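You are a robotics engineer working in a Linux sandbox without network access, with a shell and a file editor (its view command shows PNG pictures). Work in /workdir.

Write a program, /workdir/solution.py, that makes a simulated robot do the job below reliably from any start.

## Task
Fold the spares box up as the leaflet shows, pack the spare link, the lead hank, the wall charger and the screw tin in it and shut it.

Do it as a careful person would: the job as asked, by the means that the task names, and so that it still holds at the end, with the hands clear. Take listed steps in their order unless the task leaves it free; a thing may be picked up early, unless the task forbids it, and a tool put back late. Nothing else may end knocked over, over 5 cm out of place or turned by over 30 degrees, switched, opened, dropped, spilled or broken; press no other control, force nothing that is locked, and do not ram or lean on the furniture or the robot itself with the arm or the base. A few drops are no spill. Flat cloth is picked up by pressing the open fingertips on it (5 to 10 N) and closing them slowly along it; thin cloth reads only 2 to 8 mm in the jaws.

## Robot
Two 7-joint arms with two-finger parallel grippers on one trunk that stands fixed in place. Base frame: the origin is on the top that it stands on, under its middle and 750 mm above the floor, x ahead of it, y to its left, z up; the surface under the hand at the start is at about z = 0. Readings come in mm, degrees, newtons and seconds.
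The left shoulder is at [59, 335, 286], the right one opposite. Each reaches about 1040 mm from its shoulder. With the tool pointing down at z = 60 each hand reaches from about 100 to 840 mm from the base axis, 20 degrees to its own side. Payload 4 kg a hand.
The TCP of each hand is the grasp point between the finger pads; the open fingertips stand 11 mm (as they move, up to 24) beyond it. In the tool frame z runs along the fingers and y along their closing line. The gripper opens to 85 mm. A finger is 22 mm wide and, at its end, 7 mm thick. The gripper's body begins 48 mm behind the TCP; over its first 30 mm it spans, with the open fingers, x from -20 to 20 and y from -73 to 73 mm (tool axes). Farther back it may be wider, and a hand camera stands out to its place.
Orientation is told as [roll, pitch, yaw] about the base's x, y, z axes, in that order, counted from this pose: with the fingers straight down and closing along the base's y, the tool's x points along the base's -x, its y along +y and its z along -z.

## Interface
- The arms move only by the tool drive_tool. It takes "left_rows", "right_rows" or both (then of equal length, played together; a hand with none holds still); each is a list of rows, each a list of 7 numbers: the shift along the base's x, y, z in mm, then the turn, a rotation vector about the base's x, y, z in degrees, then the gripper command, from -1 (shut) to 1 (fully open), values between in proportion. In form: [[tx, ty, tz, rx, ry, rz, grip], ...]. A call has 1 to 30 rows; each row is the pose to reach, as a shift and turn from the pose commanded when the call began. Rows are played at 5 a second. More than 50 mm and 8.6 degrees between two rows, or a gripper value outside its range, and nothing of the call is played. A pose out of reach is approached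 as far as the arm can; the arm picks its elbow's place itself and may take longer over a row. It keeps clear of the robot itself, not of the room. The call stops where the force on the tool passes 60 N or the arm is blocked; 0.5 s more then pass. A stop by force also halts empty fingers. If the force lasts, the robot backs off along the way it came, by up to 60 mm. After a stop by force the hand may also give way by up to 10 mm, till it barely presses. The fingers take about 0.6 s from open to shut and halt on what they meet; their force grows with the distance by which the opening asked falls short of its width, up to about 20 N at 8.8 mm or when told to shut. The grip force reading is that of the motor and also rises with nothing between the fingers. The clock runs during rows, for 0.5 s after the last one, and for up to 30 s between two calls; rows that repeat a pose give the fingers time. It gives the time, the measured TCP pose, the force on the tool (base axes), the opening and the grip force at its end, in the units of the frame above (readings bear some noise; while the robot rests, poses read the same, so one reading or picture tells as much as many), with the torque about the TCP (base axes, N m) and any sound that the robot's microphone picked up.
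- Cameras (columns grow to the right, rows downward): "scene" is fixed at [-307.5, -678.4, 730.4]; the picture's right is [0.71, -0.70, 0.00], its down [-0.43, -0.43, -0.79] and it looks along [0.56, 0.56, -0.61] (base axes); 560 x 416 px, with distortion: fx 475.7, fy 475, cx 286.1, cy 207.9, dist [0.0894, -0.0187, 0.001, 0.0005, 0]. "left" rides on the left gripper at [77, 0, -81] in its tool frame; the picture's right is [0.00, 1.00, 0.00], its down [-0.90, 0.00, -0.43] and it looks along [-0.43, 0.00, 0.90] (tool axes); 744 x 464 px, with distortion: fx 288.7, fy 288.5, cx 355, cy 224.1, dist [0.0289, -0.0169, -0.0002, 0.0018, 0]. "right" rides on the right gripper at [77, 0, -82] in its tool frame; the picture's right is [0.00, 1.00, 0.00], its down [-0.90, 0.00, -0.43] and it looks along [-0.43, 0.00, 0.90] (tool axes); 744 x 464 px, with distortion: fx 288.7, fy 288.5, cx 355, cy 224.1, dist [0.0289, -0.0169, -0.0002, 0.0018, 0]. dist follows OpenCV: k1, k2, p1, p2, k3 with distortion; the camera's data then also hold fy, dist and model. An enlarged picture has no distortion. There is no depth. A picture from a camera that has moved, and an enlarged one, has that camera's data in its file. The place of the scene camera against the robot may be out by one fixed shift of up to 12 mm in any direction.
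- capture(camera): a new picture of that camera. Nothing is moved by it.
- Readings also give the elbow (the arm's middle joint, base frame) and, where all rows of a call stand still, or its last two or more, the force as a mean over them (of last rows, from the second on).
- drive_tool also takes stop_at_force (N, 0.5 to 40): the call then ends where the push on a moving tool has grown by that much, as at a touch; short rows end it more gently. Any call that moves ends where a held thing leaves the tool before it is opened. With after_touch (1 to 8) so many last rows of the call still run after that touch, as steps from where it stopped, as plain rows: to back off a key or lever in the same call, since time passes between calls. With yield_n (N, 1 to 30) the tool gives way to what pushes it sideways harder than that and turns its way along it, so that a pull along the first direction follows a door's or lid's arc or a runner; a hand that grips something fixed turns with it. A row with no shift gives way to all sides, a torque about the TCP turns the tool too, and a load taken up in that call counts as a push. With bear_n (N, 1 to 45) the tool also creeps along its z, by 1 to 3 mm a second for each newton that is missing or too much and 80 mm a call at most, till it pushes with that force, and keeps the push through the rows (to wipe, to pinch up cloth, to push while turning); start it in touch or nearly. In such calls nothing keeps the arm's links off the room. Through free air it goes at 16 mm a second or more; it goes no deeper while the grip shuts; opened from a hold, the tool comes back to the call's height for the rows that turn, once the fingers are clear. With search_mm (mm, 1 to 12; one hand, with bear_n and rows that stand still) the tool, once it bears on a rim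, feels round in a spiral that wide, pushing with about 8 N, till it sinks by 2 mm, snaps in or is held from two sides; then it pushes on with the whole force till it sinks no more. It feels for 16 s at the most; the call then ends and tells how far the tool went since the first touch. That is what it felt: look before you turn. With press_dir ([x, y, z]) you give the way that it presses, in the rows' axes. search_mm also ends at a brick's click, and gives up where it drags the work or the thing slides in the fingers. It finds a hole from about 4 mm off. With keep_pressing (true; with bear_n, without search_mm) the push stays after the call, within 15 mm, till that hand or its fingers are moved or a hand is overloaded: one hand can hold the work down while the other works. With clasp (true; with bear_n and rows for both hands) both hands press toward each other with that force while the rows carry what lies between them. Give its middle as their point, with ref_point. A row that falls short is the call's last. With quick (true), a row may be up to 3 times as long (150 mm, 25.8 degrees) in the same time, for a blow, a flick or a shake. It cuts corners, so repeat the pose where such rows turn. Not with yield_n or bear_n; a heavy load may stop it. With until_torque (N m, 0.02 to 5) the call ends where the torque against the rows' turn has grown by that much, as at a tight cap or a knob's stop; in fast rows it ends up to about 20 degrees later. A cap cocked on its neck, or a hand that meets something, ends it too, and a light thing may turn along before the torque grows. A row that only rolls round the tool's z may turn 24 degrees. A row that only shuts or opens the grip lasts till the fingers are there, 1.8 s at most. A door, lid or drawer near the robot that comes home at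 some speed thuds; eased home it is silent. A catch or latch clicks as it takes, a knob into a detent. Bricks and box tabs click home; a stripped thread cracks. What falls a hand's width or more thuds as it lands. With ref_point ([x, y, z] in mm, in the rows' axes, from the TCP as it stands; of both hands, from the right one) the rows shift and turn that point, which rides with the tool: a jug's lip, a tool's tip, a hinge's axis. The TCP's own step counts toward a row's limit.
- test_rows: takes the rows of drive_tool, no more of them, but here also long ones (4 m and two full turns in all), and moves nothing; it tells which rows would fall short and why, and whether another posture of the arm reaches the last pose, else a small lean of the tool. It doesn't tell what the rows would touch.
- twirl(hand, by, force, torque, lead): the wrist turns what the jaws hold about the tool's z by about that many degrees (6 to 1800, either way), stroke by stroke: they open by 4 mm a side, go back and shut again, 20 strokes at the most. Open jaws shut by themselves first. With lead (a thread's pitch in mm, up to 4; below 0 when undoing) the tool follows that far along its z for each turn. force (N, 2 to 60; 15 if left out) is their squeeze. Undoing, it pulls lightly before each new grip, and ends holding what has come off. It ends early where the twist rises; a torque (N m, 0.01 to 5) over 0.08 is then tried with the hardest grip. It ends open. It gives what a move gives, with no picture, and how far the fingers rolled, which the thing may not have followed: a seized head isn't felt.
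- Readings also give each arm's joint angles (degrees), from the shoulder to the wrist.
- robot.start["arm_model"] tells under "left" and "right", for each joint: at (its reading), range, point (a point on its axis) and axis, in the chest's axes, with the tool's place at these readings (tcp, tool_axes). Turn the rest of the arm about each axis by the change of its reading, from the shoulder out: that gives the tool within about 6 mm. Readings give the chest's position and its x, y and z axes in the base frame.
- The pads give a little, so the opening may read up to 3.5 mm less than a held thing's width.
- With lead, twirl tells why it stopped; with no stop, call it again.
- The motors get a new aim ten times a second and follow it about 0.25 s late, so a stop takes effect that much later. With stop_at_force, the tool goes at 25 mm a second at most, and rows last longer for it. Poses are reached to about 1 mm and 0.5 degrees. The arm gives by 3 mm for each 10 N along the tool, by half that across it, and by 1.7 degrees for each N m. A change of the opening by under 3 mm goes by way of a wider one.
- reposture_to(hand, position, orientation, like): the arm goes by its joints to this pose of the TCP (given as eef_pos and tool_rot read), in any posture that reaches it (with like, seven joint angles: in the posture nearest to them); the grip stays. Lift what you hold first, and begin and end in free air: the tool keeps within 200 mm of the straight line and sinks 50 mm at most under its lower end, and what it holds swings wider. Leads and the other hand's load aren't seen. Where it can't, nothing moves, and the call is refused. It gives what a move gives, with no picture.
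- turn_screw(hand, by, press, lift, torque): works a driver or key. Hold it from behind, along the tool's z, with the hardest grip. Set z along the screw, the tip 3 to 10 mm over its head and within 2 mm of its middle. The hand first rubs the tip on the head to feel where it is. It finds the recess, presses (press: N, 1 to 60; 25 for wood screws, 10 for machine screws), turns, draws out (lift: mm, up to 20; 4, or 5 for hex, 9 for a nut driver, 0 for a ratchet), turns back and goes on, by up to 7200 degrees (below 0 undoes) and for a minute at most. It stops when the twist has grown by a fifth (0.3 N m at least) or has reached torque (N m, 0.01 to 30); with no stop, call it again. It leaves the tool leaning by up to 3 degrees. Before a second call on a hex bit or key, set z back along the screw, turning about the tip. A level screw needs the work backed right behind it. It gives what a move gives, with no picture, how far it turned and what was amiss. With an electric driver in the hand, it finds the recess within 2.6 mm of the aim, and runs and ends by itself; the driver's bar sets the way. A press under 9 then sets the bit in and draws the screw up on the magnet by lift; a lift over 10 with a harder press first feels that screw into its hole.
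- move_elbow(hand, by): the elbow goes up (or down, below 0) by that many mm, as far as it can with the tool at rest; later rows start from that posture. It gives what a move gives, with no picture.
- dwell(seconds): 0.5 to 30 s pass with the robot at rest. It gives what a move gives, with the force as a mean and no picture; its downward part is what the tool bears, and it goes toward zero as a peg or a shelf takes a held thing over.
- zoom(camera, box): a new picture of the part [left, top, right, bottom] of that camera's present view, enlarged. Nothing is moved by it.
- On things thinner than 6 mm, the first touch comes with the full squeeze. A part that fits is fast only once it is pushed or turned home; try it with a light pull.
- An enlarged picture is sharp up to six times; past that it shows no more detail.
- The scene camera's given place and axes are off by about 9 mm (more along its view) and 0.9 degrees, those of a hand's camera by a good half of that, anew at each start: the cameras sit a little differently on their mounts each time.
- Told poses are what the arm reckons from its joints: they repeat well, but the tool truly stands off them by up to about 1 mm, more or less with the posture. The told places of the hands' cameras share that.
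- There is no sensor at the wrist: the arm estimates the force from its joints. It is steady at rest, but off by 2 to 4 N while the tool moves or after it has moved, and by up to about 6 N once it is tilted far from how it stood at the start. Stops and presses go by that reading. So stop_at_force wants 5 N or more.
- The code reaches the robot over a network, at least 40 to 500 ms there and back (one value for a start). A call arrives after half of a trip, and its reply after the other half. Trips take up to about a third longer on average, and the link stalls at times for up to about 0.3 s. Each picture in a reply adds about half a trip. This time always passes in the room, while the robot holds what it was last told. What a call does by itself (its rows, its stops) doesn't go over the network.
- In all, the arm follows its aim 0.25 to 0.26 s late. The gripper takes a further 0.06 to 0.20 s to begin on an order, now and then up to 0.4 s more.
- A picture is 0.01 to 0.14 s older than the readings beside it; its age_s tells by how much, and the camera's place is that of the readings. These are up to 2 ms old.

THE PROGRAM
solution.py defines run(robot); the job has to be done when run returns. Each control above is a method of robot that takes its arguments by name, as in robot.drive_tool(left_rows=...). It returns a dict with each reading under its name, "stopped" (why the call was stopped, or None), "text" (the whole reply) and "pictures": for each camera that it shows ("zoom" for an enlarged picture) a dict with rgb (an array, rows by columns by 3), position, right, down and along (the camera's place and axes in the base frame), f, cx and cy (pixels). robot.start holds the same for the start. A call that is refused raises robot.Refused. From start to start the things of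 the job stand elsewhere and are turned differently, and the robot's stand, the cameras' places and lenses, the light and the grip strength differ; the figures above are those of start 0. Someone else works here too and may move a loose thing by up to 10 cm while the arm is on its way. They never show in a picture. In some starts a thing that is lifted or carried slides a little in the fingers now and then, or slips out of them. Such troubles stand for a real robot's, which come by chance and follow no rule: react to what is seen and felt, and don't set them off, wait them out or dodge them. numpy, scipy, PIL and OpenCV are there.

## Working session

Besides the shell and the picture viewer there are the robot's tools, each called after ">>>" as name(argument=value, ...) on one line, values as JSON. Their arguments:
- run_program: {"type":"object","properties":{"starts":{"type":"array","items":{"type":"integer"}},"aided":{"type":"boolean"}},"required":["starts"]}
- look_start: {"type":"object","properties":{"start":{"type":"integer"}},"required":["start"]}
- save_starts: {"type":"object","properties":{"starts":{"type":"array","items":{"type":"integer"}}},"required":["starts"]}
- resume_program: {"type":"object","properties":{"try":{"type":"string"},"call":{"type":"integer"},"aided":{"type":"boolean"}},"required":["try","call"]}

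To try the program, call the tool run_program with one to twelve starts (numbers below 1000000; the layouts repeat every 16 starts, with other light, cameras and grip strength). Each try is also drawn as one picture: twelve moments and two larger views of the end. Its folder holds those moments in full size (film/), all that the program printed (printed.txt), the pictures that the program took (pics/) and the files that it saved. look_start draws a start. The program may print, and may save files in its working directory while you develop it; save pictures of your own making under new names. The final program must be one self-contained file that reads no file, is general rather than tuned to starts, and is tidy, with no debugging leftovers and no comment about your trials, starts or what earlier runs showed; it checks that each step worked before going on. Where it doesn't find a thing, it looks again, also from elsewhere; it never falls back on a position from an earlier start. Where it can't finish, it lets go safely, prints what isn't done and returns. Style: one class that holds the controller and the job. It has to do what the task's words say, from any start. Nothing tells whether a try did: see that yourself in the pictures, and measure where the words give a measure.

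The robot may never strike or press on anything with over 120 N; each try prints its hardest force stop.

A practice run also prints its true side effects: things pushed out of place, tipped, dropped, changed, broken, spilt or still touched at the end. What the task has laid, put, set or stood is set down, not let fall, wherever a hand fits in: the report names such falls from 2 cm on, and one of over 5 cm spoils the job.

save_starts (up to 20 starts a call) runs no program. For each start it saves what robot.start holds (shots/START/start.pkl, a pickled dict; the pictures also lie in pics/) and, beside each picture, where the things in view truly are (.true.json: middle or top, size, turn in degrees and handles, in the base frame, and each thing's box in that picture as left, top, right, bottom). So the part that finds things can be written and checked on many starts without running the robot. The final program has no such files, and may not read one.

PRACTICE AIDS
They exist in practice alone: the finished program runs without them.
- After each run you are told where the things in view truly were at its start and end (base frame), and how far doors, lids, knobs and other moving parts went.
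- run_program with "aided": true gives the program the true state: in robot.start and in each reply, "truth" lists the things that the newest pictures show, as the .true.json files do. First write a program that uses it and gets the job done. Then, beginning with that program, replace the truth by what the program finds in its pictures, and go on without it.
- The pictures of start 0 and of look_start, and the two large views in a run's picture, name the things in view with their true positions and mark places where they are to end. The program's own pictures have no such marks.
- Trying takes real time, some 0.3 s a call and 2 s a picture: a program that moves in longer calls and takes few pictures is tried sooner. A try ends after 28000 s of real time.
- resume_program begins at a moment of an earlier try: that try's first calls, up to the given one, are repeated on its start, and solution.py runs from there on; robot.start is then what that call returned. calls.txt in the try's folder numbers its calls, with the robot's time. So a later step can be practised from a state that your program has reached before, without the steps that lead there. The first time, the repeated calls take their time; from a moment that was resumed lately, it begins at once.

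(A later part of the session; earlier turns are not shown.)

View /tmp/o.png

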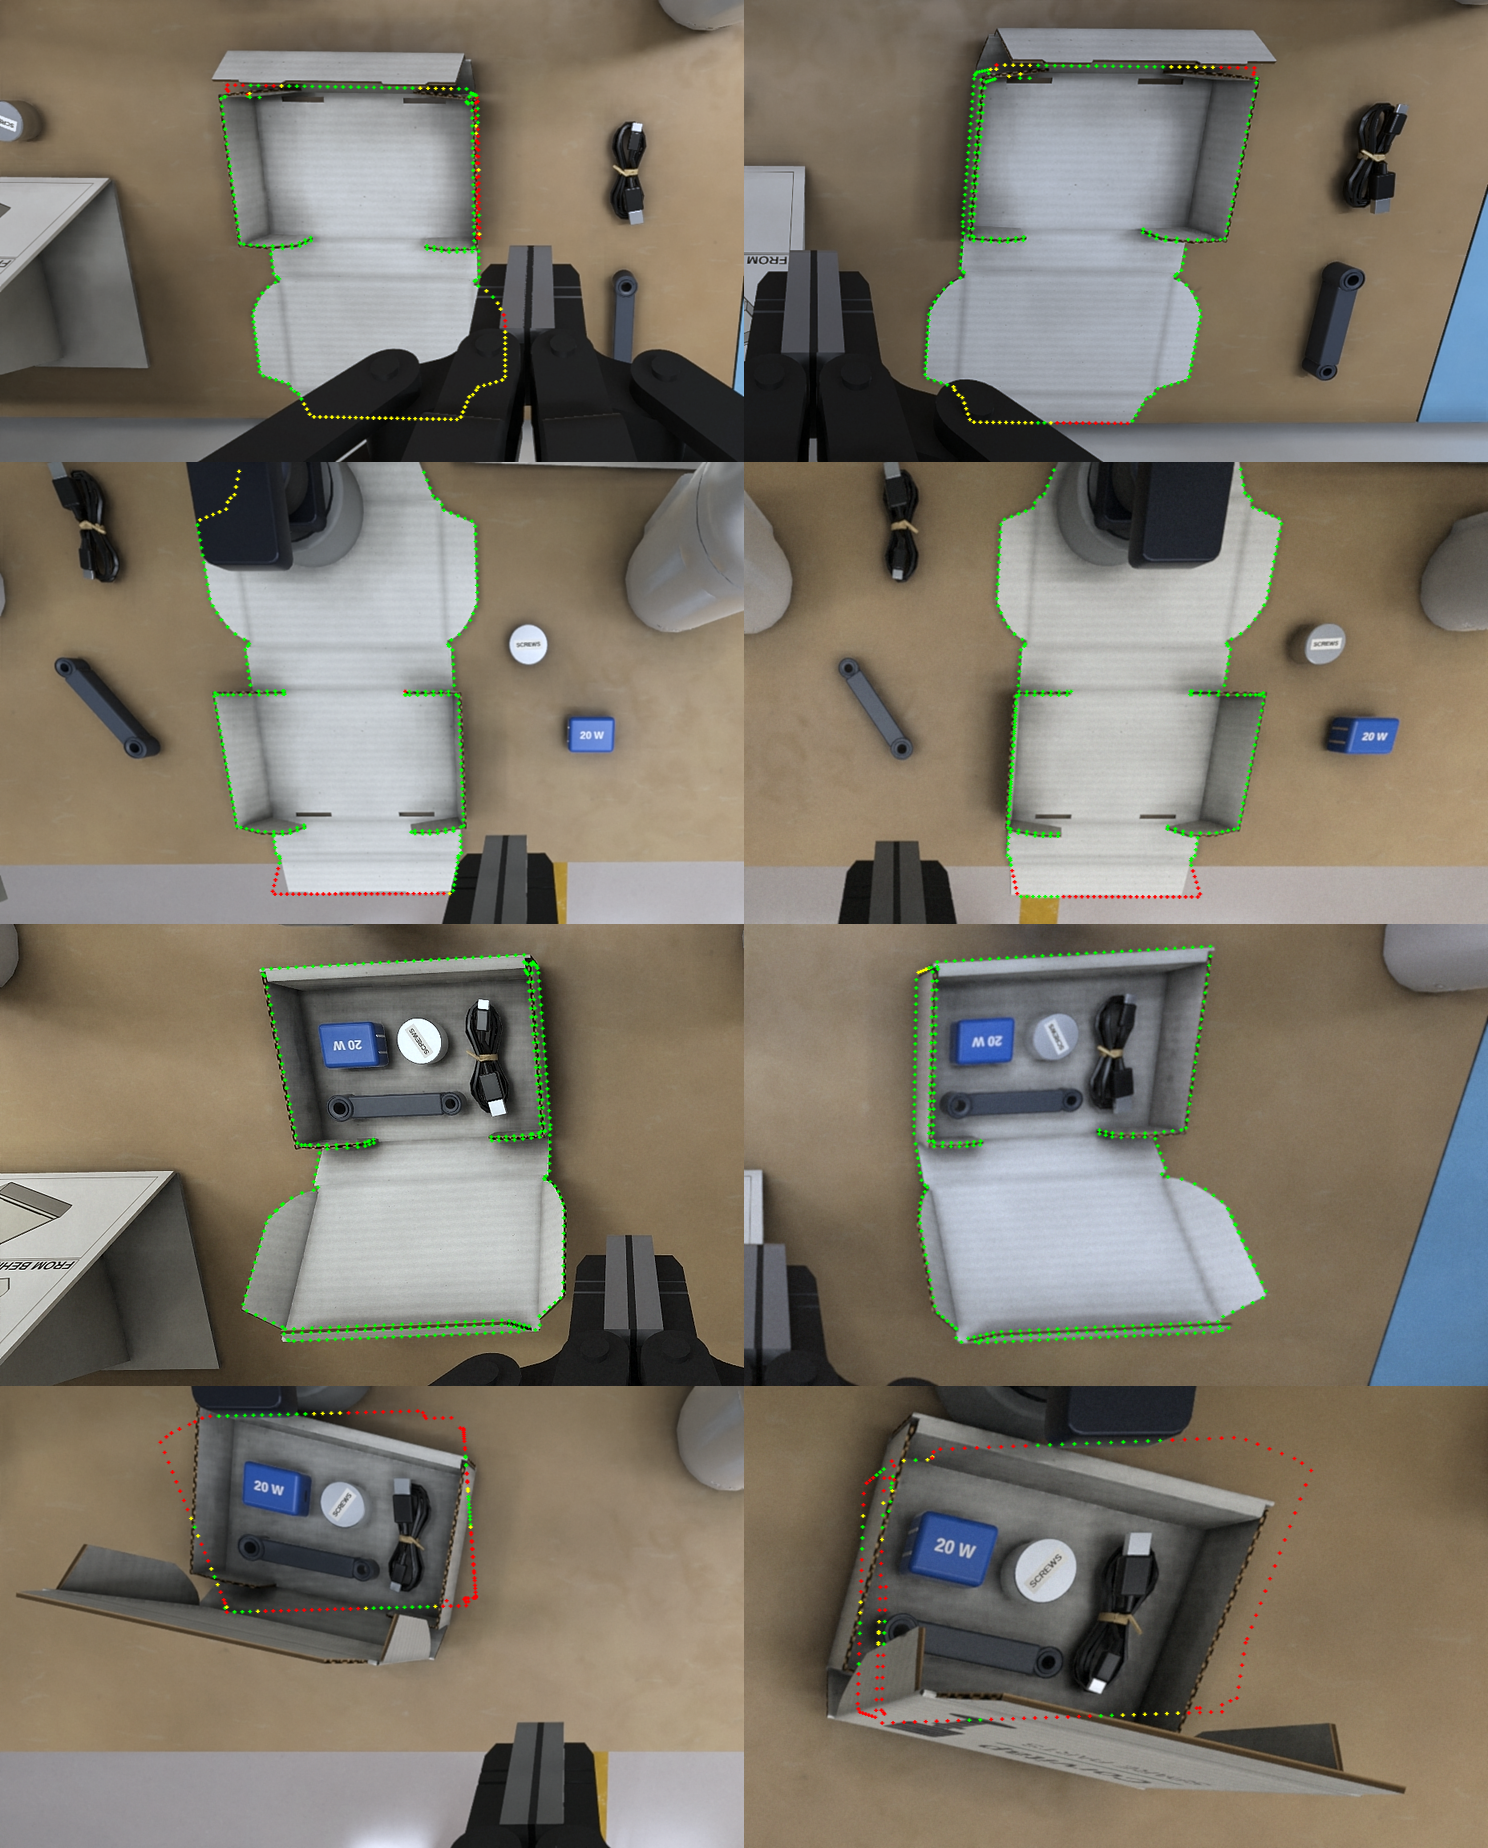

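```bash
cd /workdir; ls; ls src; wc -l src/*.py; cat mk2.sh sm.sh
```

```text
__pycache__
dev
fake.py
lg.sh
mk.sh
mk2.sh
mon.py
off.py
pics
runs
shots
sm.sh
solution.py
src
src_bak1
src_bak2
src_bak3
src_bak4
src_bak5
src_bak6
start0
a_head.py
b_model.py
b_see.py
c_ctl.py
d_ops.py
e_things.py
g_job.py
t1.py
t2.py
t3.py
t4.py
t5.py
t6.py
t7.py
t8.py
t9.py
z_dev.py
  275 src/a_head.py
   84 src/b_model.py
  188 src/b_see.py
  382 src/c_ctl.py
  234 src/d_ops.py
  114 src/e_things.py
  117 src/g_job.py
    9 src/t1.py
   11 src/t2.py
    7 src/t3.py
    7 src/t4.py
   26 src/t5.py
    8 src/t6.py
   14 src/t7.py
   16 src/t8.py
   10 src/t9.py
  139 src/z_dev.py
 1641 total
#!/bin/bash
cd /workdir/src; cat [a-y]_*.py z_dev.py "$@" > ../solution.py; python3 -m pyflakes ../solution.py 2>/dev/null | head
#!/bin/bash
# summary of a run number
for d in /workdir/runs/$1_start*; do echo -n "#### ${d##*_}: "; grep -E "^==|While|GAVE|END|REFUSED|click|Traceback|Error" $d/log.txt $d/printed.txt -h | cut -c1-110 | sed -E 's/ call [0-9]+//; s/== (fold|pack) the //; s/.*click.*/CLICK/; s/While trying to [a-z ]*: /!/; s/\{.*//' | uniq -c | sed -E 's/^ *1 //; s/^ *//' | tr '\n' '|' | sed -E 's/(left|right) (side|back ear|front ear|lid wing)\|/./g' | cut -c1-700; echo; done
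```

```bash
cd /workdir/src; cat a_head.py b_model.py
```

```text
"""Fold the spares box from its flat blank, pack it and shut it.

Lengths are in mm, angles in degrees. The box frame has its origin under the middle of the
floor, u toward the lid and v to the left of that; a box pose is (x, y, direction of u).
A hand pose is (x, y, z, yaw, lean_x, lean_y, opening), where the lean tells how far the wrist
tilts toward x and y.
"""
import itertools
from collections import namedtuple

import cv2
import numpy as np
from scipy.optimize import least_squares
from scipy.spatial.transform import Rotation

HANDS = SIDES = ('left', 'right')
SIGN = {'left': 1, 'right': -1}
OTHER = {'left': 'right', 'right': 'left'}
TOOL_DOWN = np.diag([-1.0, 1.0, -1.0])
SHOULDER = np.array([60.0, 330.0, 286.0])   # the left one; the right arm mirrors the left in all
UPPER_ARM, FOREARM = 421.0, 314.5
WRIST_BACK = 309.5          # from the TCP to the middle of the wrist
JOINT_LIMITS = np.array([175, 126, 175, 180, 175, 117, 175])
REACH = (248, 715)          # how near to its shoulder and how far from it the wrist can be
YAW_RANGE = (12, 343)       # of the left hand, counted from the way that its arm points
STIFFNESS = 3.0             # N for each mm that the hand is kept from going down
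FINGER = 22                 # its width
TRAVEL_Z = 140
HOME = (210, 190, 330, 0, 12, 0, 0)     # where the left hand waits and looks at the box; the right one mirrors it
PARKS = (HOME, (300, 300, 350, 30, 0, 0, 0), (300, 400, 400, 55, 0, 0, 0))   # farther out of the other's way

# The blank: where its creases lie and how wide its panels are.
CARD = 3.0
END = 66.6                  # floor middle to the front and back creases
SIDE = 96.45                # floor middle to the side creases
EAR = 63.2                  # floor middle to the ear creases
WALL = 38.0
LID = 123.0
WING, WING_WIDTH = 92.0, 28.0
FLAP_WIDTH = 29.6
FRONT_WIDTH = 79.7          # front wall, wall top and inner wall together
RIM = 41.0                  # height of the finished walls

# The things to pack, in their order: size, and pose in the box.
THINGS = {
    'spare link': ((109, 19, 16), (35, -25, 90)),
    'lead hank': ((92, 33, 22), (1.5, 53, 0)),
    'wall charger': ((44, 34, 22), (-13, -52, 90)),
    'screw tin': ((35, 35, 18), (-13, 2, 90)),
}
TABLE = ((150, 0), (380, 620))  # the part of the table's plane that is searched: middle and half size
TABLE_COLOUR = np.array([1.146, 1.0, 0.803])
CARRY_Z = 48                # the underside of a carried thing just clears the walls

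# A piece of two-handed work, in the box frame: ways to do it (each a cost and a list of strokes),
# poses in which the other hand may hold the box down, balls that the moving card sweeps through,
# and what follows the strokes: poses in which the other hand may press the tabs home, or more
# strokes for each hand that both make together.
Work = namedtuple('Work', 'ways holds swept presses together alone', defaults=((), None, {}, 0))


class Trouble(Exception):
    """A step could not be done as meant."""


class Slipped(Trouble):
    """What the hand carried has left it."""


def sin(a):
    return np.sin(np.radians(a))


def cos(a):
    return np.cos(np.radians(a))


def wrap(a, period=360):
    return (a + period / 2) % period - period / 2


def turn(vector):
    """Matrix of a rotation vector, or matrices of many."""
    return Rotation.from_rotvec(np.radians(vector)).as_matrix()


def spin(points, a):
    """Plane points turned about the origin."""
    return np.asarray(points, float) @ np.array([[cos(a), sin(a)], [-sin(a), cos(a)]])


def to_base(points, frame):
    """Points (plane or spatial) of a frame (x, y, angle) in the base frame."""
    points = np.array(points, float)
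    points[..., :2] = spin(points[..., :2], frame[2]) + frame[:2]
    return points


def from_base(points, frame):
    return spin(np.asarray(points, float)[..., :2] - frame[:2], -frame[2])


def tool_axes(poses):
    poses = np.asarray(poses, float)
    zero = np.zeros(poses.shape[:-1])
    lean = turn(np.stack([-poses[..., 5], poses[..., 4], zero], -1))
    return lean @ turn(np.stack([zero, zero, poses[..., 3]], -1)) @ TOOL_DOWN


def yaw_and_lean(axes):
    up = -axes[:, 2]
    lean = np.degrees(np.arccos(np.clip(up[2], -1, 1))) * up[:2] / max(np.linalg.norm(up[:2]), 1e-9)
    level = turn([lean[1], -lean[0], 0]) @ axes @ TOOL_DOWN
    return np.array([np.degrees(np.arctan2(level[1, 0], level[0, 0])), *lean])


def tip_length(opening):
    """How far the fingertips stand beyond the TCP."""
    return np.sqrt(57.5 ** 2 - (opening / 2 - 5.6) ** 2) - 33.1


def tip_pose(tip, yaw, lean=(0, 0), opening=0, pad=(0, 0)):
    """The pose with the middle of the fingertips at tip, or the pad that lies toward pad."""
    pose = np.array([0, 0, 0, yaw, *lean, opening], float)
    axes = tool_axes(pose)
    offset = np.sign(axes[:2, 1] @ pad) * opening / 2
    pose[:3] = np.asarray(tip) - axes @ [0, offset, tip_length(opening)]
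    return pose


def holds_at(spots, yaws=range(0, 360, 45), leans=(0, -8, 8, -16, 16)):
    """Poses with the shut fingertips on any of the spots."""
    return np.array([tip_pose(spot, yaw, lean) for spot in spots for yaw in yaws
                     for lean in itertools.product(leans, (0, -8, 8, -16, 16))])


def placed(hand, poses, frame):
    """Poses of a frame in the base frame, their yaw wound into the hand's range."""
    poses = to_base(poses, frame)
    poses[..., 4:6] = spin(poses[..., 4:6], frame[2])
    middle = SIGN[hand] * (np.mean(YAW_RANGE) - 55)
    poses[..., 3] = middle + wrap(poses[..., 3] + frame[2] - middle)
    return poses


def changed(pose, **values):
    pose = np.array(pose, float)
    for name, value in values.items():
        pose[('x', 'y', 'z', 'yaw', 'lean_x', 'lean_y', 'opening').index(name)] = value
    return pose


def in_steps(start, poses, step=35.0):
    """Rows along the poses, none too long or too sharply turned."""
    rows = []
    for pose in np.asarray(poses, float):
        change = pose - start
        count = int(max(np.linalg.norm(change[:3]) / step, np.linalg.norm(change[3:6]) / 7.5) - 1e-6) + 1
        rows += [np.append(start[:6] + change[:6] * k / count, pose[6]) for k in range(1, count + 1)]
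        start = pose
    return np.array(rows)


def hand_balls(poses, axes=None):
    """Balls (x, y, z, radius) that enclose the hand, its camera and the wrist at each pose."""
    poses = np.atleast_2d(np.asarray(poses, float))
    axes = tool_axes(poses) if axes is None else axes
    opening = poses[:, 6]
    share, tip = opening / 85, tip_length(opening)
    balls = [(0, 0, -105, 40), (0, 0, -145, 46), (0, 0, -190, 47), (0, 0, -235, 47), (0, 0, -280, 48),
             (0, 0, -320, 52), (-40, 0, -85, 22), (-40, 0, -108, 22), (80, 0, -93, 24), (52, 0, -108, 12)]
    for side in (1, -1):
        balls += [(0, side * (opening / 2 + 4), tip - 11, 11), (0, side * (opening / 2 + 4), tip - 30, 12),
                  (0, side * 15, -65, 25), (55, side * 25, -160, 28),
                  (0, side * (20 + 42 * share), -22 - 18 * share, 15),
                  (0, side * (36 + 26 * share), -42 - 19 * share, 15),
                  (0, side * (52 + 10 * share), -62 - 20 * share, 15)]
    balls = np.stack([np.stack(np.broadcast_arrays(*ball, opening)[:4], -1) for ball in balls], 1)
    balls[..., :3] = poses[:, None, :3] + np.einsum('nij,nkj->nki', axes, balls[..., :3])
    return balls


def gaps(balls, others):
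    """For each set of balls, its least distance from any of the others."""
    others = others.reshape(-1, 4)
    flat = balls.reshape(-1, 4)
    square = (flat[:, :3] ** 2).sum(1)[:, None] + (others[:, :3] ** 2).sum(1) - 2 * flat[:, :3] @ others[:, :3].T
    apart = (np.sqrt(np.maximum(square, 0)) - others[:, 3]).min(1) - flat[:, 3]
    return apart.reshape(balls.shape[:-1]).min(-1)


def wrists(poses):
    return poses[..., :3] - WRIST_BACK * tool_axes(poses)[..., 2]


def arm_line(hand, poses):
    """From the shoulder to the wrist, for the right arm mirrored."""
    return wrists(poses) * [1, SIGN[hand], 1] - SHOULDER


def posture(hand, pose):
    """Joint angles for a pose that keep the elbow up, a little outward, and no joint near its end."""
    line = arm_line(hand, pose)
    span = np.linalg.norm(line)
    bend = np.degrees(np.arccos(np.clip((span ** 2 - UPPER_ARM ** 2 - FOREARM ** 2) / (2 * UPPER_ARM * FOREARM), -1, 1)))
    slope = np.degrees(np.arccos(line[2] / span) - np.arctan2(FOREARM * sin(bend), UPPER_ARM + FOREARM * cos(bend)))
    heading = np.degrees(np.arctan2(line[1], line[0]))
    tool = tool_axes(pose * [1, 1, 1, SIGN[hand], 1, SIGN[hand], 1]) @ turn([0, 0, 180])
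    options = []
    for swivel in np.array([4, 10, 16, 22, 30, 40]) * np.clip(slope / 25 - 0.3, 0, 1):
        upper = turn(-swivel * line / span) @ turn([0, 0, heading]) @ turn([0, slope, 0])
        shoulder = Rotation.from_matrix(upper).as_euler('ZYZ', degrees=True) * [-1, 1, 1] if swivel else (-heading, slope, 0)
        wrist = Rotation.from_matrix((upper @ turn([0, bend, 0])).T @ tool).as_euler('ZYZ', degrees=True)
        for wrist in (wrist, wrap(wrist * [1, -1, 1] + [180, 0, 180])):
            joints = np.array([*shoulder, bend, *wrist])
            margin = min((JOINT_LIMITS - np.abs(joints)).min(), 30)
            options.append((margin - 0.5 * abs(swivel - 16) - 0.15 * abs(joints[4]), joints))
    return max(options, key=lambda option: option[0])[1]


def swing_balls(hand, start, goal, joints):
    """Balls that enclose hand and forearm while the joints go from one pose's angles to another's."""
    joints = np.linspace(*joints, 24)
    mirror = np.array([1, SIGN[hand], 1])
    upper = Rotation.from_euler('ZYZ', joints[:, :3] * [-1, 1, 1], degrees=True)
    fore = upper * Rotation.from_euler('Y', joints[:, 3:4], degrees=True)
    axes = (fore * Rotation.from_euler('ZYZ', joints[:, 4:] + [0, 0, 180], degrees=True)).as_matrix() * np.outer(mirror, mirror)
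    elbow = (SHOULDER + upper.apply([0, 0, UPPER_ARM])) * mirror
    wrist = elbow + fore.apply([0, 0, FOREARM]) * mirror
    poses = np.linspace(start, goal, len(joints))
    tcp = wrist + WRIST_BACK * axes[:, :, 2]
    error = np.linspace(start[:3] - tcp[0], goal[:3] - tcp[-1], len(joints))     # the links are a little offset
    poses[:, :3] = tcp + error
    forearm = np.linspace(elbow, wrist + error, 7, axis=1)
    return np.concatenate([hand_balls(poses, axes), np.insert(forearm, 3, 46, axis=2)], axis=1)


def from_pole(hand, pose):
    """How far the upper arm and the forearm stay from the stand's pole."""
    heading, slope = posture(hand, pose)[:2]
    shoulder = SHOULDER * [1, SIGN[hand], 1]
    elbow = shoulder + UPPER_ARM * np.array([sin(slope) * cos(heading), -SIGN[hand] * sin(slope) * sin(heading), cos(slope)])
    return from_stand(np.vstack([np.linspace(shoulder, elbow, 12)[6:], np.linspace(elbow, wrists(pose), 12)])).min() - 46


def from_stand(points):
    """How far points lie from the robot's stand: its foot, bracket and leaning pole, and the arms' bases."""
    x, y, z = np.moveaxis(points[..., :3], -1, 0)
    return np.min([np.hypot(np.maximum(np.hypot(x, y) - 40, 0), np.maximum(z - 90, 0)),
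                   np.linalg.norm(np.maximum([np.abs(x + 10) - 78, np.abs(y) - 18, np.abs(z - 96) - 6], 0), axis=0),
                   np.hypot(x + np.maximum(z - 105, 0) / 6, y) - 20,
                   np.hypot(np.hypot(x - SHOULDER[0], np.abs(y) - SHOULDER[1]), np.maximum(z - 300, 0)) - 52], axis=0)


def outside(points, frame, size):
    """How far plane points lie outside a rectangle about a frame's origin (below 0 inside)."""
    over = np.abs(from_base(points, frame)) - np.asarray(size[:2]) / 2
    return np.linalg.norm(np.maximum(over, 0), axis=-1) + np.minimum(over.max(-1), 0)


def along_outline(corners, step):
    """Points along a closed outline."""
    corners = np.asarray(corners, float)
    return np.vstack([np.linspace(a, b, int(np.linalg.norm(b - a) / step) + 1, endpoint=False)
                      for a, b in zip(corners, np.roll(corners, -1, 0))])


def mirrored(half):
    return [*half, *[(u, -v) for u, v in half[::-1]]]


def thing_balls(name, pose, bottom=0):
    length, width, height = THINGS[name][0]
    along = np.linspace(-1, 1, 2 + length // 25) * (length - width) / 2
    return np.array([(*to_base([u, 0], pose), bottom + height / 2, width / 2 + 2) for u in along])


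# Each crease: the crease that carries it, a point on it and the way from it to its panel, and
# that panel's outline; all as on the flat blank. The floor is carried by nothing.
FLOOR = mirrored([(-END, 97), (END, 97)])
CREASES = {
    'front wall': (None, (-END, 0), (-1, 0), mirrored([(-105.5, 97.3), (-END, 97.3)])),
    'wall top': ('front wall', (-104.5, 0), (-1, 0), mirrored([(-111.1, 93.8), (-104.5, 93.8)])),
    'inner wall': ('wall top', (-111.1, 0), (-1, 0), mirrored([(-147.2, 91.3), (-111.1, 93.8)])),
    'back wall': (None, (END, 0), (1, 0), mirrored([(END, 97.3), (105.5, 97.3)])),
    'lid': ('back wall', (104.5, 0), (1, 0), mirrored([(104.5, 92.7), (227.8, 92.7)])),
    'lid flap': ('lid', (227.5, 0), (1, 0), mirrored([(227.5, 87), (257, 75.8)])),
}
for _name, _side in (('left', 1), ('right', -1)):
    for _part, _parent, _point, _out, _outline in (
            ('side', None, (0, SIDE), (0, 1), [(-EAR, SIDE), (-EAR, 134.7), (EAR, 134.7), (EAR, SIDE)]),
            ('front ear', _name + ' side', (-EAR, 0), (-1, 0), [(-EAR, 99), (-112.6, 99), (-112.6, 122.5), (-93, 132.8), (-EAR, 132.8)]),
            ('back ear', _name + ' side', (EAR, 0), (1, 0), [(EAR, 99), (109, 99), (109, 122.5), (89.3, 132.8), (EAR, 132.8)]),
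            ('lid wing', 'lid', (0, WING), (0, 1), [(109.7, WING), (113, 101), (125.5, 113.3), (143.5, 122), (209.7, 122), (220.3, WING)])):
        CREASES[f'{_name} {_part}'] = (_parent, *[np.multiply(p, (1, _side)) for p in (_point, _out, _outline)])
OUTLINES = [np.array(outline, float) for outline in (FLOOR, *[crease[3] for crease in CREASES.values()])]

# Creases that are sought together, and the angles at which they are tried.
BENDS = [(('front wall', 'wall top', 'inner wall'),
          [(a, *roll) for a in range(0, 101, 5) for roll in ((0, 0), (5, 40), (5, 80), (85, 0), (45, 85), (85, 92))]),
         (('back wall', 'lid'), list(itertools.product(range(0, 94, 3), range(0, 91, 9)))),
         *[([name], [[a] for a in range(-60 * ('ear' in name), 171, 5)])
           for name in CREASES if name.split()[-1] in ('side', 'ear', 'wing', 'flap')]]

LEAFLET = (193.0, 420.0, 268.0)     # it stands like a tent: width, length of its ridge, height


def ear_name(side, end):
    return f"{'left' if side > 0 else 'right'} {'back' if end > 0 else 'front'} ear"


def from_leaflet(points, leaflet):
    """How far points lie from the standing leaflet."""
    width, length, height = LEAFLET
    across, along = np.moveaxis(np.abs(from_base(points, leaflet)), -1, 0)
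    slope = ((across - width / 2) * height + points[..., 2] * width / 2) / np.hypot(height, width / 2)
    over = np.stack([np.maximum(slope, points[..., 2] - height), along - length / 2], -1)
    return np.linalg.norm(np.maximum(over, 0), axis=-1) + np.minimum(over.max(-1), 0)


def panel_frames(angles, box=(0, 0, 0)):
    """Axes and origin that take each panel from the flat blank to where these crease angles put it."""
    frames = {None: (turn([0, 0, box[2]]), np.array([*box[:2], 0.0]))}
    bends = turn([np.multiply((out[1], -out[0], 0), angles[name]) for name, (_, _, out, _) in CREASES.items()])
    for bend, (name, (parent, point, _, _)) in zip(bends, CREASES.items()):
        axes, origin = frames[parent]
        point = np.array([*point, CARD / 2])
        frames[name] = axes @ bend, origin + axes @ (point - bend @ point)
    return [np.array(part) for part in zip(*frames.values())]


def panels(angles):
    """The panels' outlines in the box frame."""
    return [np.insert(outline, 2, CARD / 2, axis=1) @ axes.T + origin for outline, axes, origin in zip(OUTLINES, *panel_frames(angles))]


def carried_by(crease):
    """The numbers of the panels that move when a crease is bent."""
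    return [1 + list(CREASES).index(crease), *[k for name in CREASES if CREASES[name][0] == crease for k in carried_by(name)]]


def card_surfaces():
    """For each panel the planes round it (normal, offset, 1 unless it is a cut edge), and marks
    along the rims of its faces (panel, point, direction)."""
    planes, marks = [], []
    for k, (name, outline) in enumerate(zip([None, *CREASES], OUTLINES)):
        creases = [CREASES[other][1:3] for other in CREASES if name in (other, CREASES[other][0])]
        sides = [(0, 0, -1, 0, 1), (0, 0, 1, CARD, 1)]
        for a, b in zip(outline, np.roll(outline, -1, 0)):
            length = np.linalg.norm(b - a)
            normal = spin(b - a, 90) / length
            normal *= np.sign(normal @ (a - outline.mean(0)))
            sides.append((*normal, 0, normal @ a, any(np.abs(([a, b] - np.array(point)) @ out).max() < 1.5 for point, out in creases)))
            marks += [(k, *point, z, *(b - a) / length, 0) for z in (0, CARD) for point in np.linspace(a, b, 2 * int(length / 6) + 1)[1::2]]
        planes.append((sides * 2)[:8])
    return np.array(planes, float), np.array(marks)


PLANES, MARKS = card_surfaces()
```

```bash
cd /workdir/src; cat b_see.py
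```

```text
# A picture without distortion, its camera's place and axes (right, down, along), and maps of how
# much each pixel looks like white card and like the brown table.
View = namedtuple('View', 'hand rgb position axes f centre white brown')


def table_tint(rgb):
    """Red and blue gains that give the table, the commonest brown in the picture, its own colour."""
    pixels = cv2.blur(rgb.astype(np.float32), (5, 5)).reshape(-1, 3) + 1
    ratios = pixels[:, 2] / pixels[:, 0]
    counts, edges = np.histogram(ratios[pixels[:, 0] > 70], 25, (0.5, 0.8))
    table = np.median(pixels[np.abs(ratios - edges[counts.argmax()]) < 0.03], axis=0)
    return table[1] / table * TABLE_COLOUR


def make_view(hand, picture, tint):
    rgb, f, centre = picture['rgb'], picture['f'], np.array([picture['cx'], picture['cy']])
    if picture.get('dist') is not None:
        lens, plain = (np.array([[f, 0, centre[0]], [0, fy, centre[1]], [0, 0, 1]]) for fy in (picture['fy'], f))
        rgb = cv2.undistort(rgb, lens, np.array(picture['dist']), None, plain)
    rgb = (rgb * tint).astype(np.float32)
    red, _, blue = cv2.split(cv2.GaussianBlur(rgb, (0, 0), 0.6))
    pale = (blue + 1) / (red + 1)
    lit = np.clip((red - 35) / 30, 0, 1)
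    white = lit * np.interp(pale, (0.72, 0.97, 1.1, 1.25), (0, 1, 1, 0)).astype(np.float32)
    brown = lit * np.interp(pale, (0.74, 0.81), (1, 0)).astype(np.float32)
    axes = np.array([picture[name] for name in ('right', 'down', 'along')])
    return View(hand, rgb, np.array(picture['position']), axes, f, centre, white, brown)


def remounted(view, error):
    """The view with its camera shifted and turned, along and about its own axes."""
    return view._replace(position=view.position + error[:3] @ view.axes, axes=turn(error[3:]) @ view.axes)


def project(view, points):
    ahead = (points - view.position) @ view.axes.T
    return view.centre + view.f * ahead[..., :2] / np.maximum(ahead[..., 2:], 1)


def sample(image, pixels):
    pixels = np.clip(pixels, -9, 9999).astype(np.float32)
    return cv2.remap(image, pixels[..., 0], pixels[..., 1], cv2.INTER_LINEAR)


def shows_card(view, frames, pixels):
    """Which pixels should show a face of the card, and neither a cut edge nor what lies behind."""
    normals = (PLANES[..., :3] @ frames[0].transpose(0, 2, 1)).transpose(1, 0, 2)
    offsets = PLANES[..., 3].T + (normals * (frames[1] - view.position)).sum(-1)
    rays = np.insert(pixels - view.centre, 2, view.f, axis=1) @ view.axes
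    slopes = (normals @ rays.T + 1e-9).astype(np.float32)
    depths = offsets[..., None].astype(np.float32) / slopes
    entries = np.where(slopes < 0, depths, 0)
    first = entries.max(0)
    first[first >= np.where(slopes > 0, depths, np.inf).min(0)] = np.inf
    panel, each = first.argmin(0), np.arange(len(rays))
    return np.isfinite(first[panel, each]) & (PLANES[panel, entries[:, panel, each].argmax(0), 4] > 0)


def mark_points(frames, marks, along=0):
    panel = marks[:, 0].astype(int)
    return np.einsum('nij,nj->ni', frames[0][panel], marks[:, 1:4] + along * marks[:, 4:]) + frames[1][panel]


def match_edges(view, frames, marks, reach):
    """Seek, within reach of each mark where the white should end, the pixel where it does.

    Gives those marks, the directions out of the white, the pixels found and how clear each is (below 0: it is not there)."""
    pixels = project(view, mark_points(frames, marks))
    out = spin(project(view, mark_points(frames, marks, 0.5)) - pixels, 90)
    out /= np.linalg.norm(out, axis=1, keepdims=True) + 1e-9
    keep = np.flatnonzero(((pixels > 3) & (pixels < np.subtract(view.white.shape[::-1], 4))).all(1))
    for step in (0.15, 1.5):
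        inner, outer = (shows_card(view, frames, pixels[keep] + side * step * out[keep]) for side in (-1, 1))
        out[keep[outer]] *= -1
        keep = keep[inner != outer]
    if not len(keep):
        return marks[keep], out[keep], pixels[keep], np.zeros(0)
    marks, pixels, out = marks[keep], pixels[keep], out[keep]
    offsets = np.arange(-reach - 2, reach + 2.1, 0.5)
    white, brown = (sample(image, pixels[:, None] + offsets[:, None] * out[:, None]) for image in (view.white, view.brown))
    falls = np.maximum(white[:, :-1] - white[:, 1:], 0)
    best = ((white[:, :-8] - white[:, 8:]) * (1 - 0.6 * (offsets[4:-4] / reach) ** 2)).argmax(1)
    window = np.take_along_axis(falls, best[:, None] + np.arange(8), 1)
    found = offsets[best] + 0.25 + window @ np.arange(8) / 2 / (window.sum(1) + 1e-6)
    clear = np.clip(3 * (white[:, :-8] - white[:, 8:])[np.arange(len(best)), best] - 0.2, 0, 1) * (1 - 0.6 * np.minimum((found / reach) ** 2, 1))
    inside = offsets < 0
    missing = np.maximum(brown[:, inside].mean(1), 0.4 * white[:, inside].mean(1))
    return marks, out, pixels + found[:, None] * out, clear - (1 - clear) * missing


def card_score(views, box, angles, marks=MARKS, reach=3):
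    """The clearness of all edges that the views should show with the box like this."""
    frames = panel_frames(angles, box)
    return np.concatenate([match_edges(view, frames, marks, reach)[3] for view in views])


def fit_card(views, box, angles, reaches, slip=100.0, bend=0.0, shift=0.0):
    """Fit the box to the edges in the views: its pose, its crease angles and the errors of the
    cameras' mounts, as far as they may slip, bend and shift."""
    spread = np.array([*[slip] * 3, *[bend] * len(CREASES), *([shift] * 3 + [shift / 10] * 3) * len(HANDS)])
    start, free = np.array([*box, *angles.values(), *np.zeros(6 * len(HANDS))]), spread > 0

    def state(steps):
        values = start.copy()
        values[free] += steps * spread[free]
        return values[:3], dict(zip(CREASES, values[3:])), dict(zip(HANDS, values[3 + len(CREASES):].reshape(-1, 6)))

    def scene(steps):
        box, angles, errors = state(steps)
        return panel_frames(angles, box), [remounted(view, errors[view.hand]) if shift else view for view in views]

    def misses(steps):
        frames, seen = scene(steps)
        return np.concatenate([((project(view, mark_points(frames, marks)) - found) * out).sum(1) * (clear > 0.25) * clear
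                               for view, (marks, out, found, clear) in zip(seen, matches)])

    steps = np.zeros(free.sum())
    for reach in reaches:
        frames, seen = scene(steps)
        matches = [match_edges(view, frames, MARKS, reach) for view in seen]
        now = misses(steps)
        slopes = np.column_stack([(misses(steps + nudge) - now) / 1e-4 for nudge in 1e-4 * np.eye(len(steps))])
        change = np.zeros_like(steps)
        for scale in reach * np.array([1, 0.6, 0.4, 0.25, 0.25, 0.2]):      # Gauss-Newton with ever less heed to outliers
            weighted = slopes.T / (1 + ((now + slopes @ change) / scale) ** 2) ** 2 / 4
            change = -np.linalg.solve(weighted @ slopes + np.eye(len(steps)), weighted @ now + steps)
        steps += change
    return state(steps)


def read_box(views, box, guesses):
    """The box's pose, its crease angles and how well they fit, found from a rough pose and guesses of
    the angles. Panels that are not seen where the best guess puts them are tried at all angles."""
    def refined(box, angles, reaches=(8, 6, 4, 3)):
        box, angles, _ = fit_card(views, box, angles, reaches, bend=3)
        return card_score(views, box, angles).sum(), box, angles

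    best = max((refined(fit_card(views, box, guess, (32, 24, 16, 10))[0], guess) for guess in guesses), key=lambda fit: fit[0])
    for _ in range(3):
        before = best[0]
        for names, choices in BENDS:
            score, box, angles = best
            clear = card_score(views, box, angles, MARKS[np.isin(MARKS[:, 0], carried_by(names[0]))])
            if (clear < -0.1).sum() > 4 + 0.4 * (clear > 0.4).sum():
                tries = [{**angles, **dict(zip(names, choice))} for choice in choices]
                other = refined(box, max(tries, key=lambda bent: card_score(views, box, bent, MARKS[::3], 5).sum()))
                best = other if other[0] > score + 10 else best
        if best[0] == before:
            break
    _, box, angles = refined(*best[1:], (4, 3))
    return box, angles, card_score(views, box, angles).mean()


def from_above(view, image, middle, half, cell, z):
    """An image as it would lie on the plane at height z: rows run along x and columns along y."""
    x, y = (middle[k] + np.arange(-(half[k] // cell), half[k] // cell + 1) * cell for k in (0, 1))
    return sample(image, project(view, np.stack(np.broadcast_arrays(x[:, None], y, z), -1)))


def stamp(outlines, angle, cell, margin):
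    """A map, laid out like those from above, of how deep each cell lies in the turned outlines (below 0 outside)."""
    half = int((max(np.linalg.norm(outline, axis=1).max() for outline in outlines) + margin) / cell) + 1
    fine = np.zeros((6 * half + 3,) * 2, np.uint8)
    for outline in outlines:
        cv2.fillConvexPoly(fine, np.int32(16 * (spin(outline, angle)[:, ::-1] * 3 / cell + 3 * half + 1)), 1, shift=4)
    inner, outer = (cv2.distanceTransform(image, cv2.DIST_L2, 5)[1::3, 1::3] for image in (fine, 1 - fine))
    return (inner - outer) * cell / 3


def best_place(scores, angles, middle, cell):
    """The pose at which maps of scores, one for each angle, are highest, and that score."""
    scores = np.array(scores)
    k, *at = np.unravel_index(scores.argmax(), scores.shape)
    return np.array([*(middle + (at - np.array(scores.shape[1:]) // 2) * cell), angles[k]]), scores.max()


def slide(image, kernel):
    return cv2.filter2D(image, -1, kernel.astype(np.float32), borderType=cv2.BORDER_CONSTANT)


def seek_box(views, angles):
    """Roughly where on the table the card lies."""
    cell, turns = 4, range(-180, 180, 4)
    card = np.mean([from_above(view, view.white - view.brown, *TABLE, cell, CARD) for view in views], axis=0)
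    depths = [stamp([panel[:, :2] for panel in panels(angles)], angle, cell, 16) for angle in turns]
    return best_place([slide(card, np.interp(depth, (-16, -4, 4, 16), (0, -1, 1, 0.1))) for depth in depths], turns, TABLE[0], cell)[0]
```

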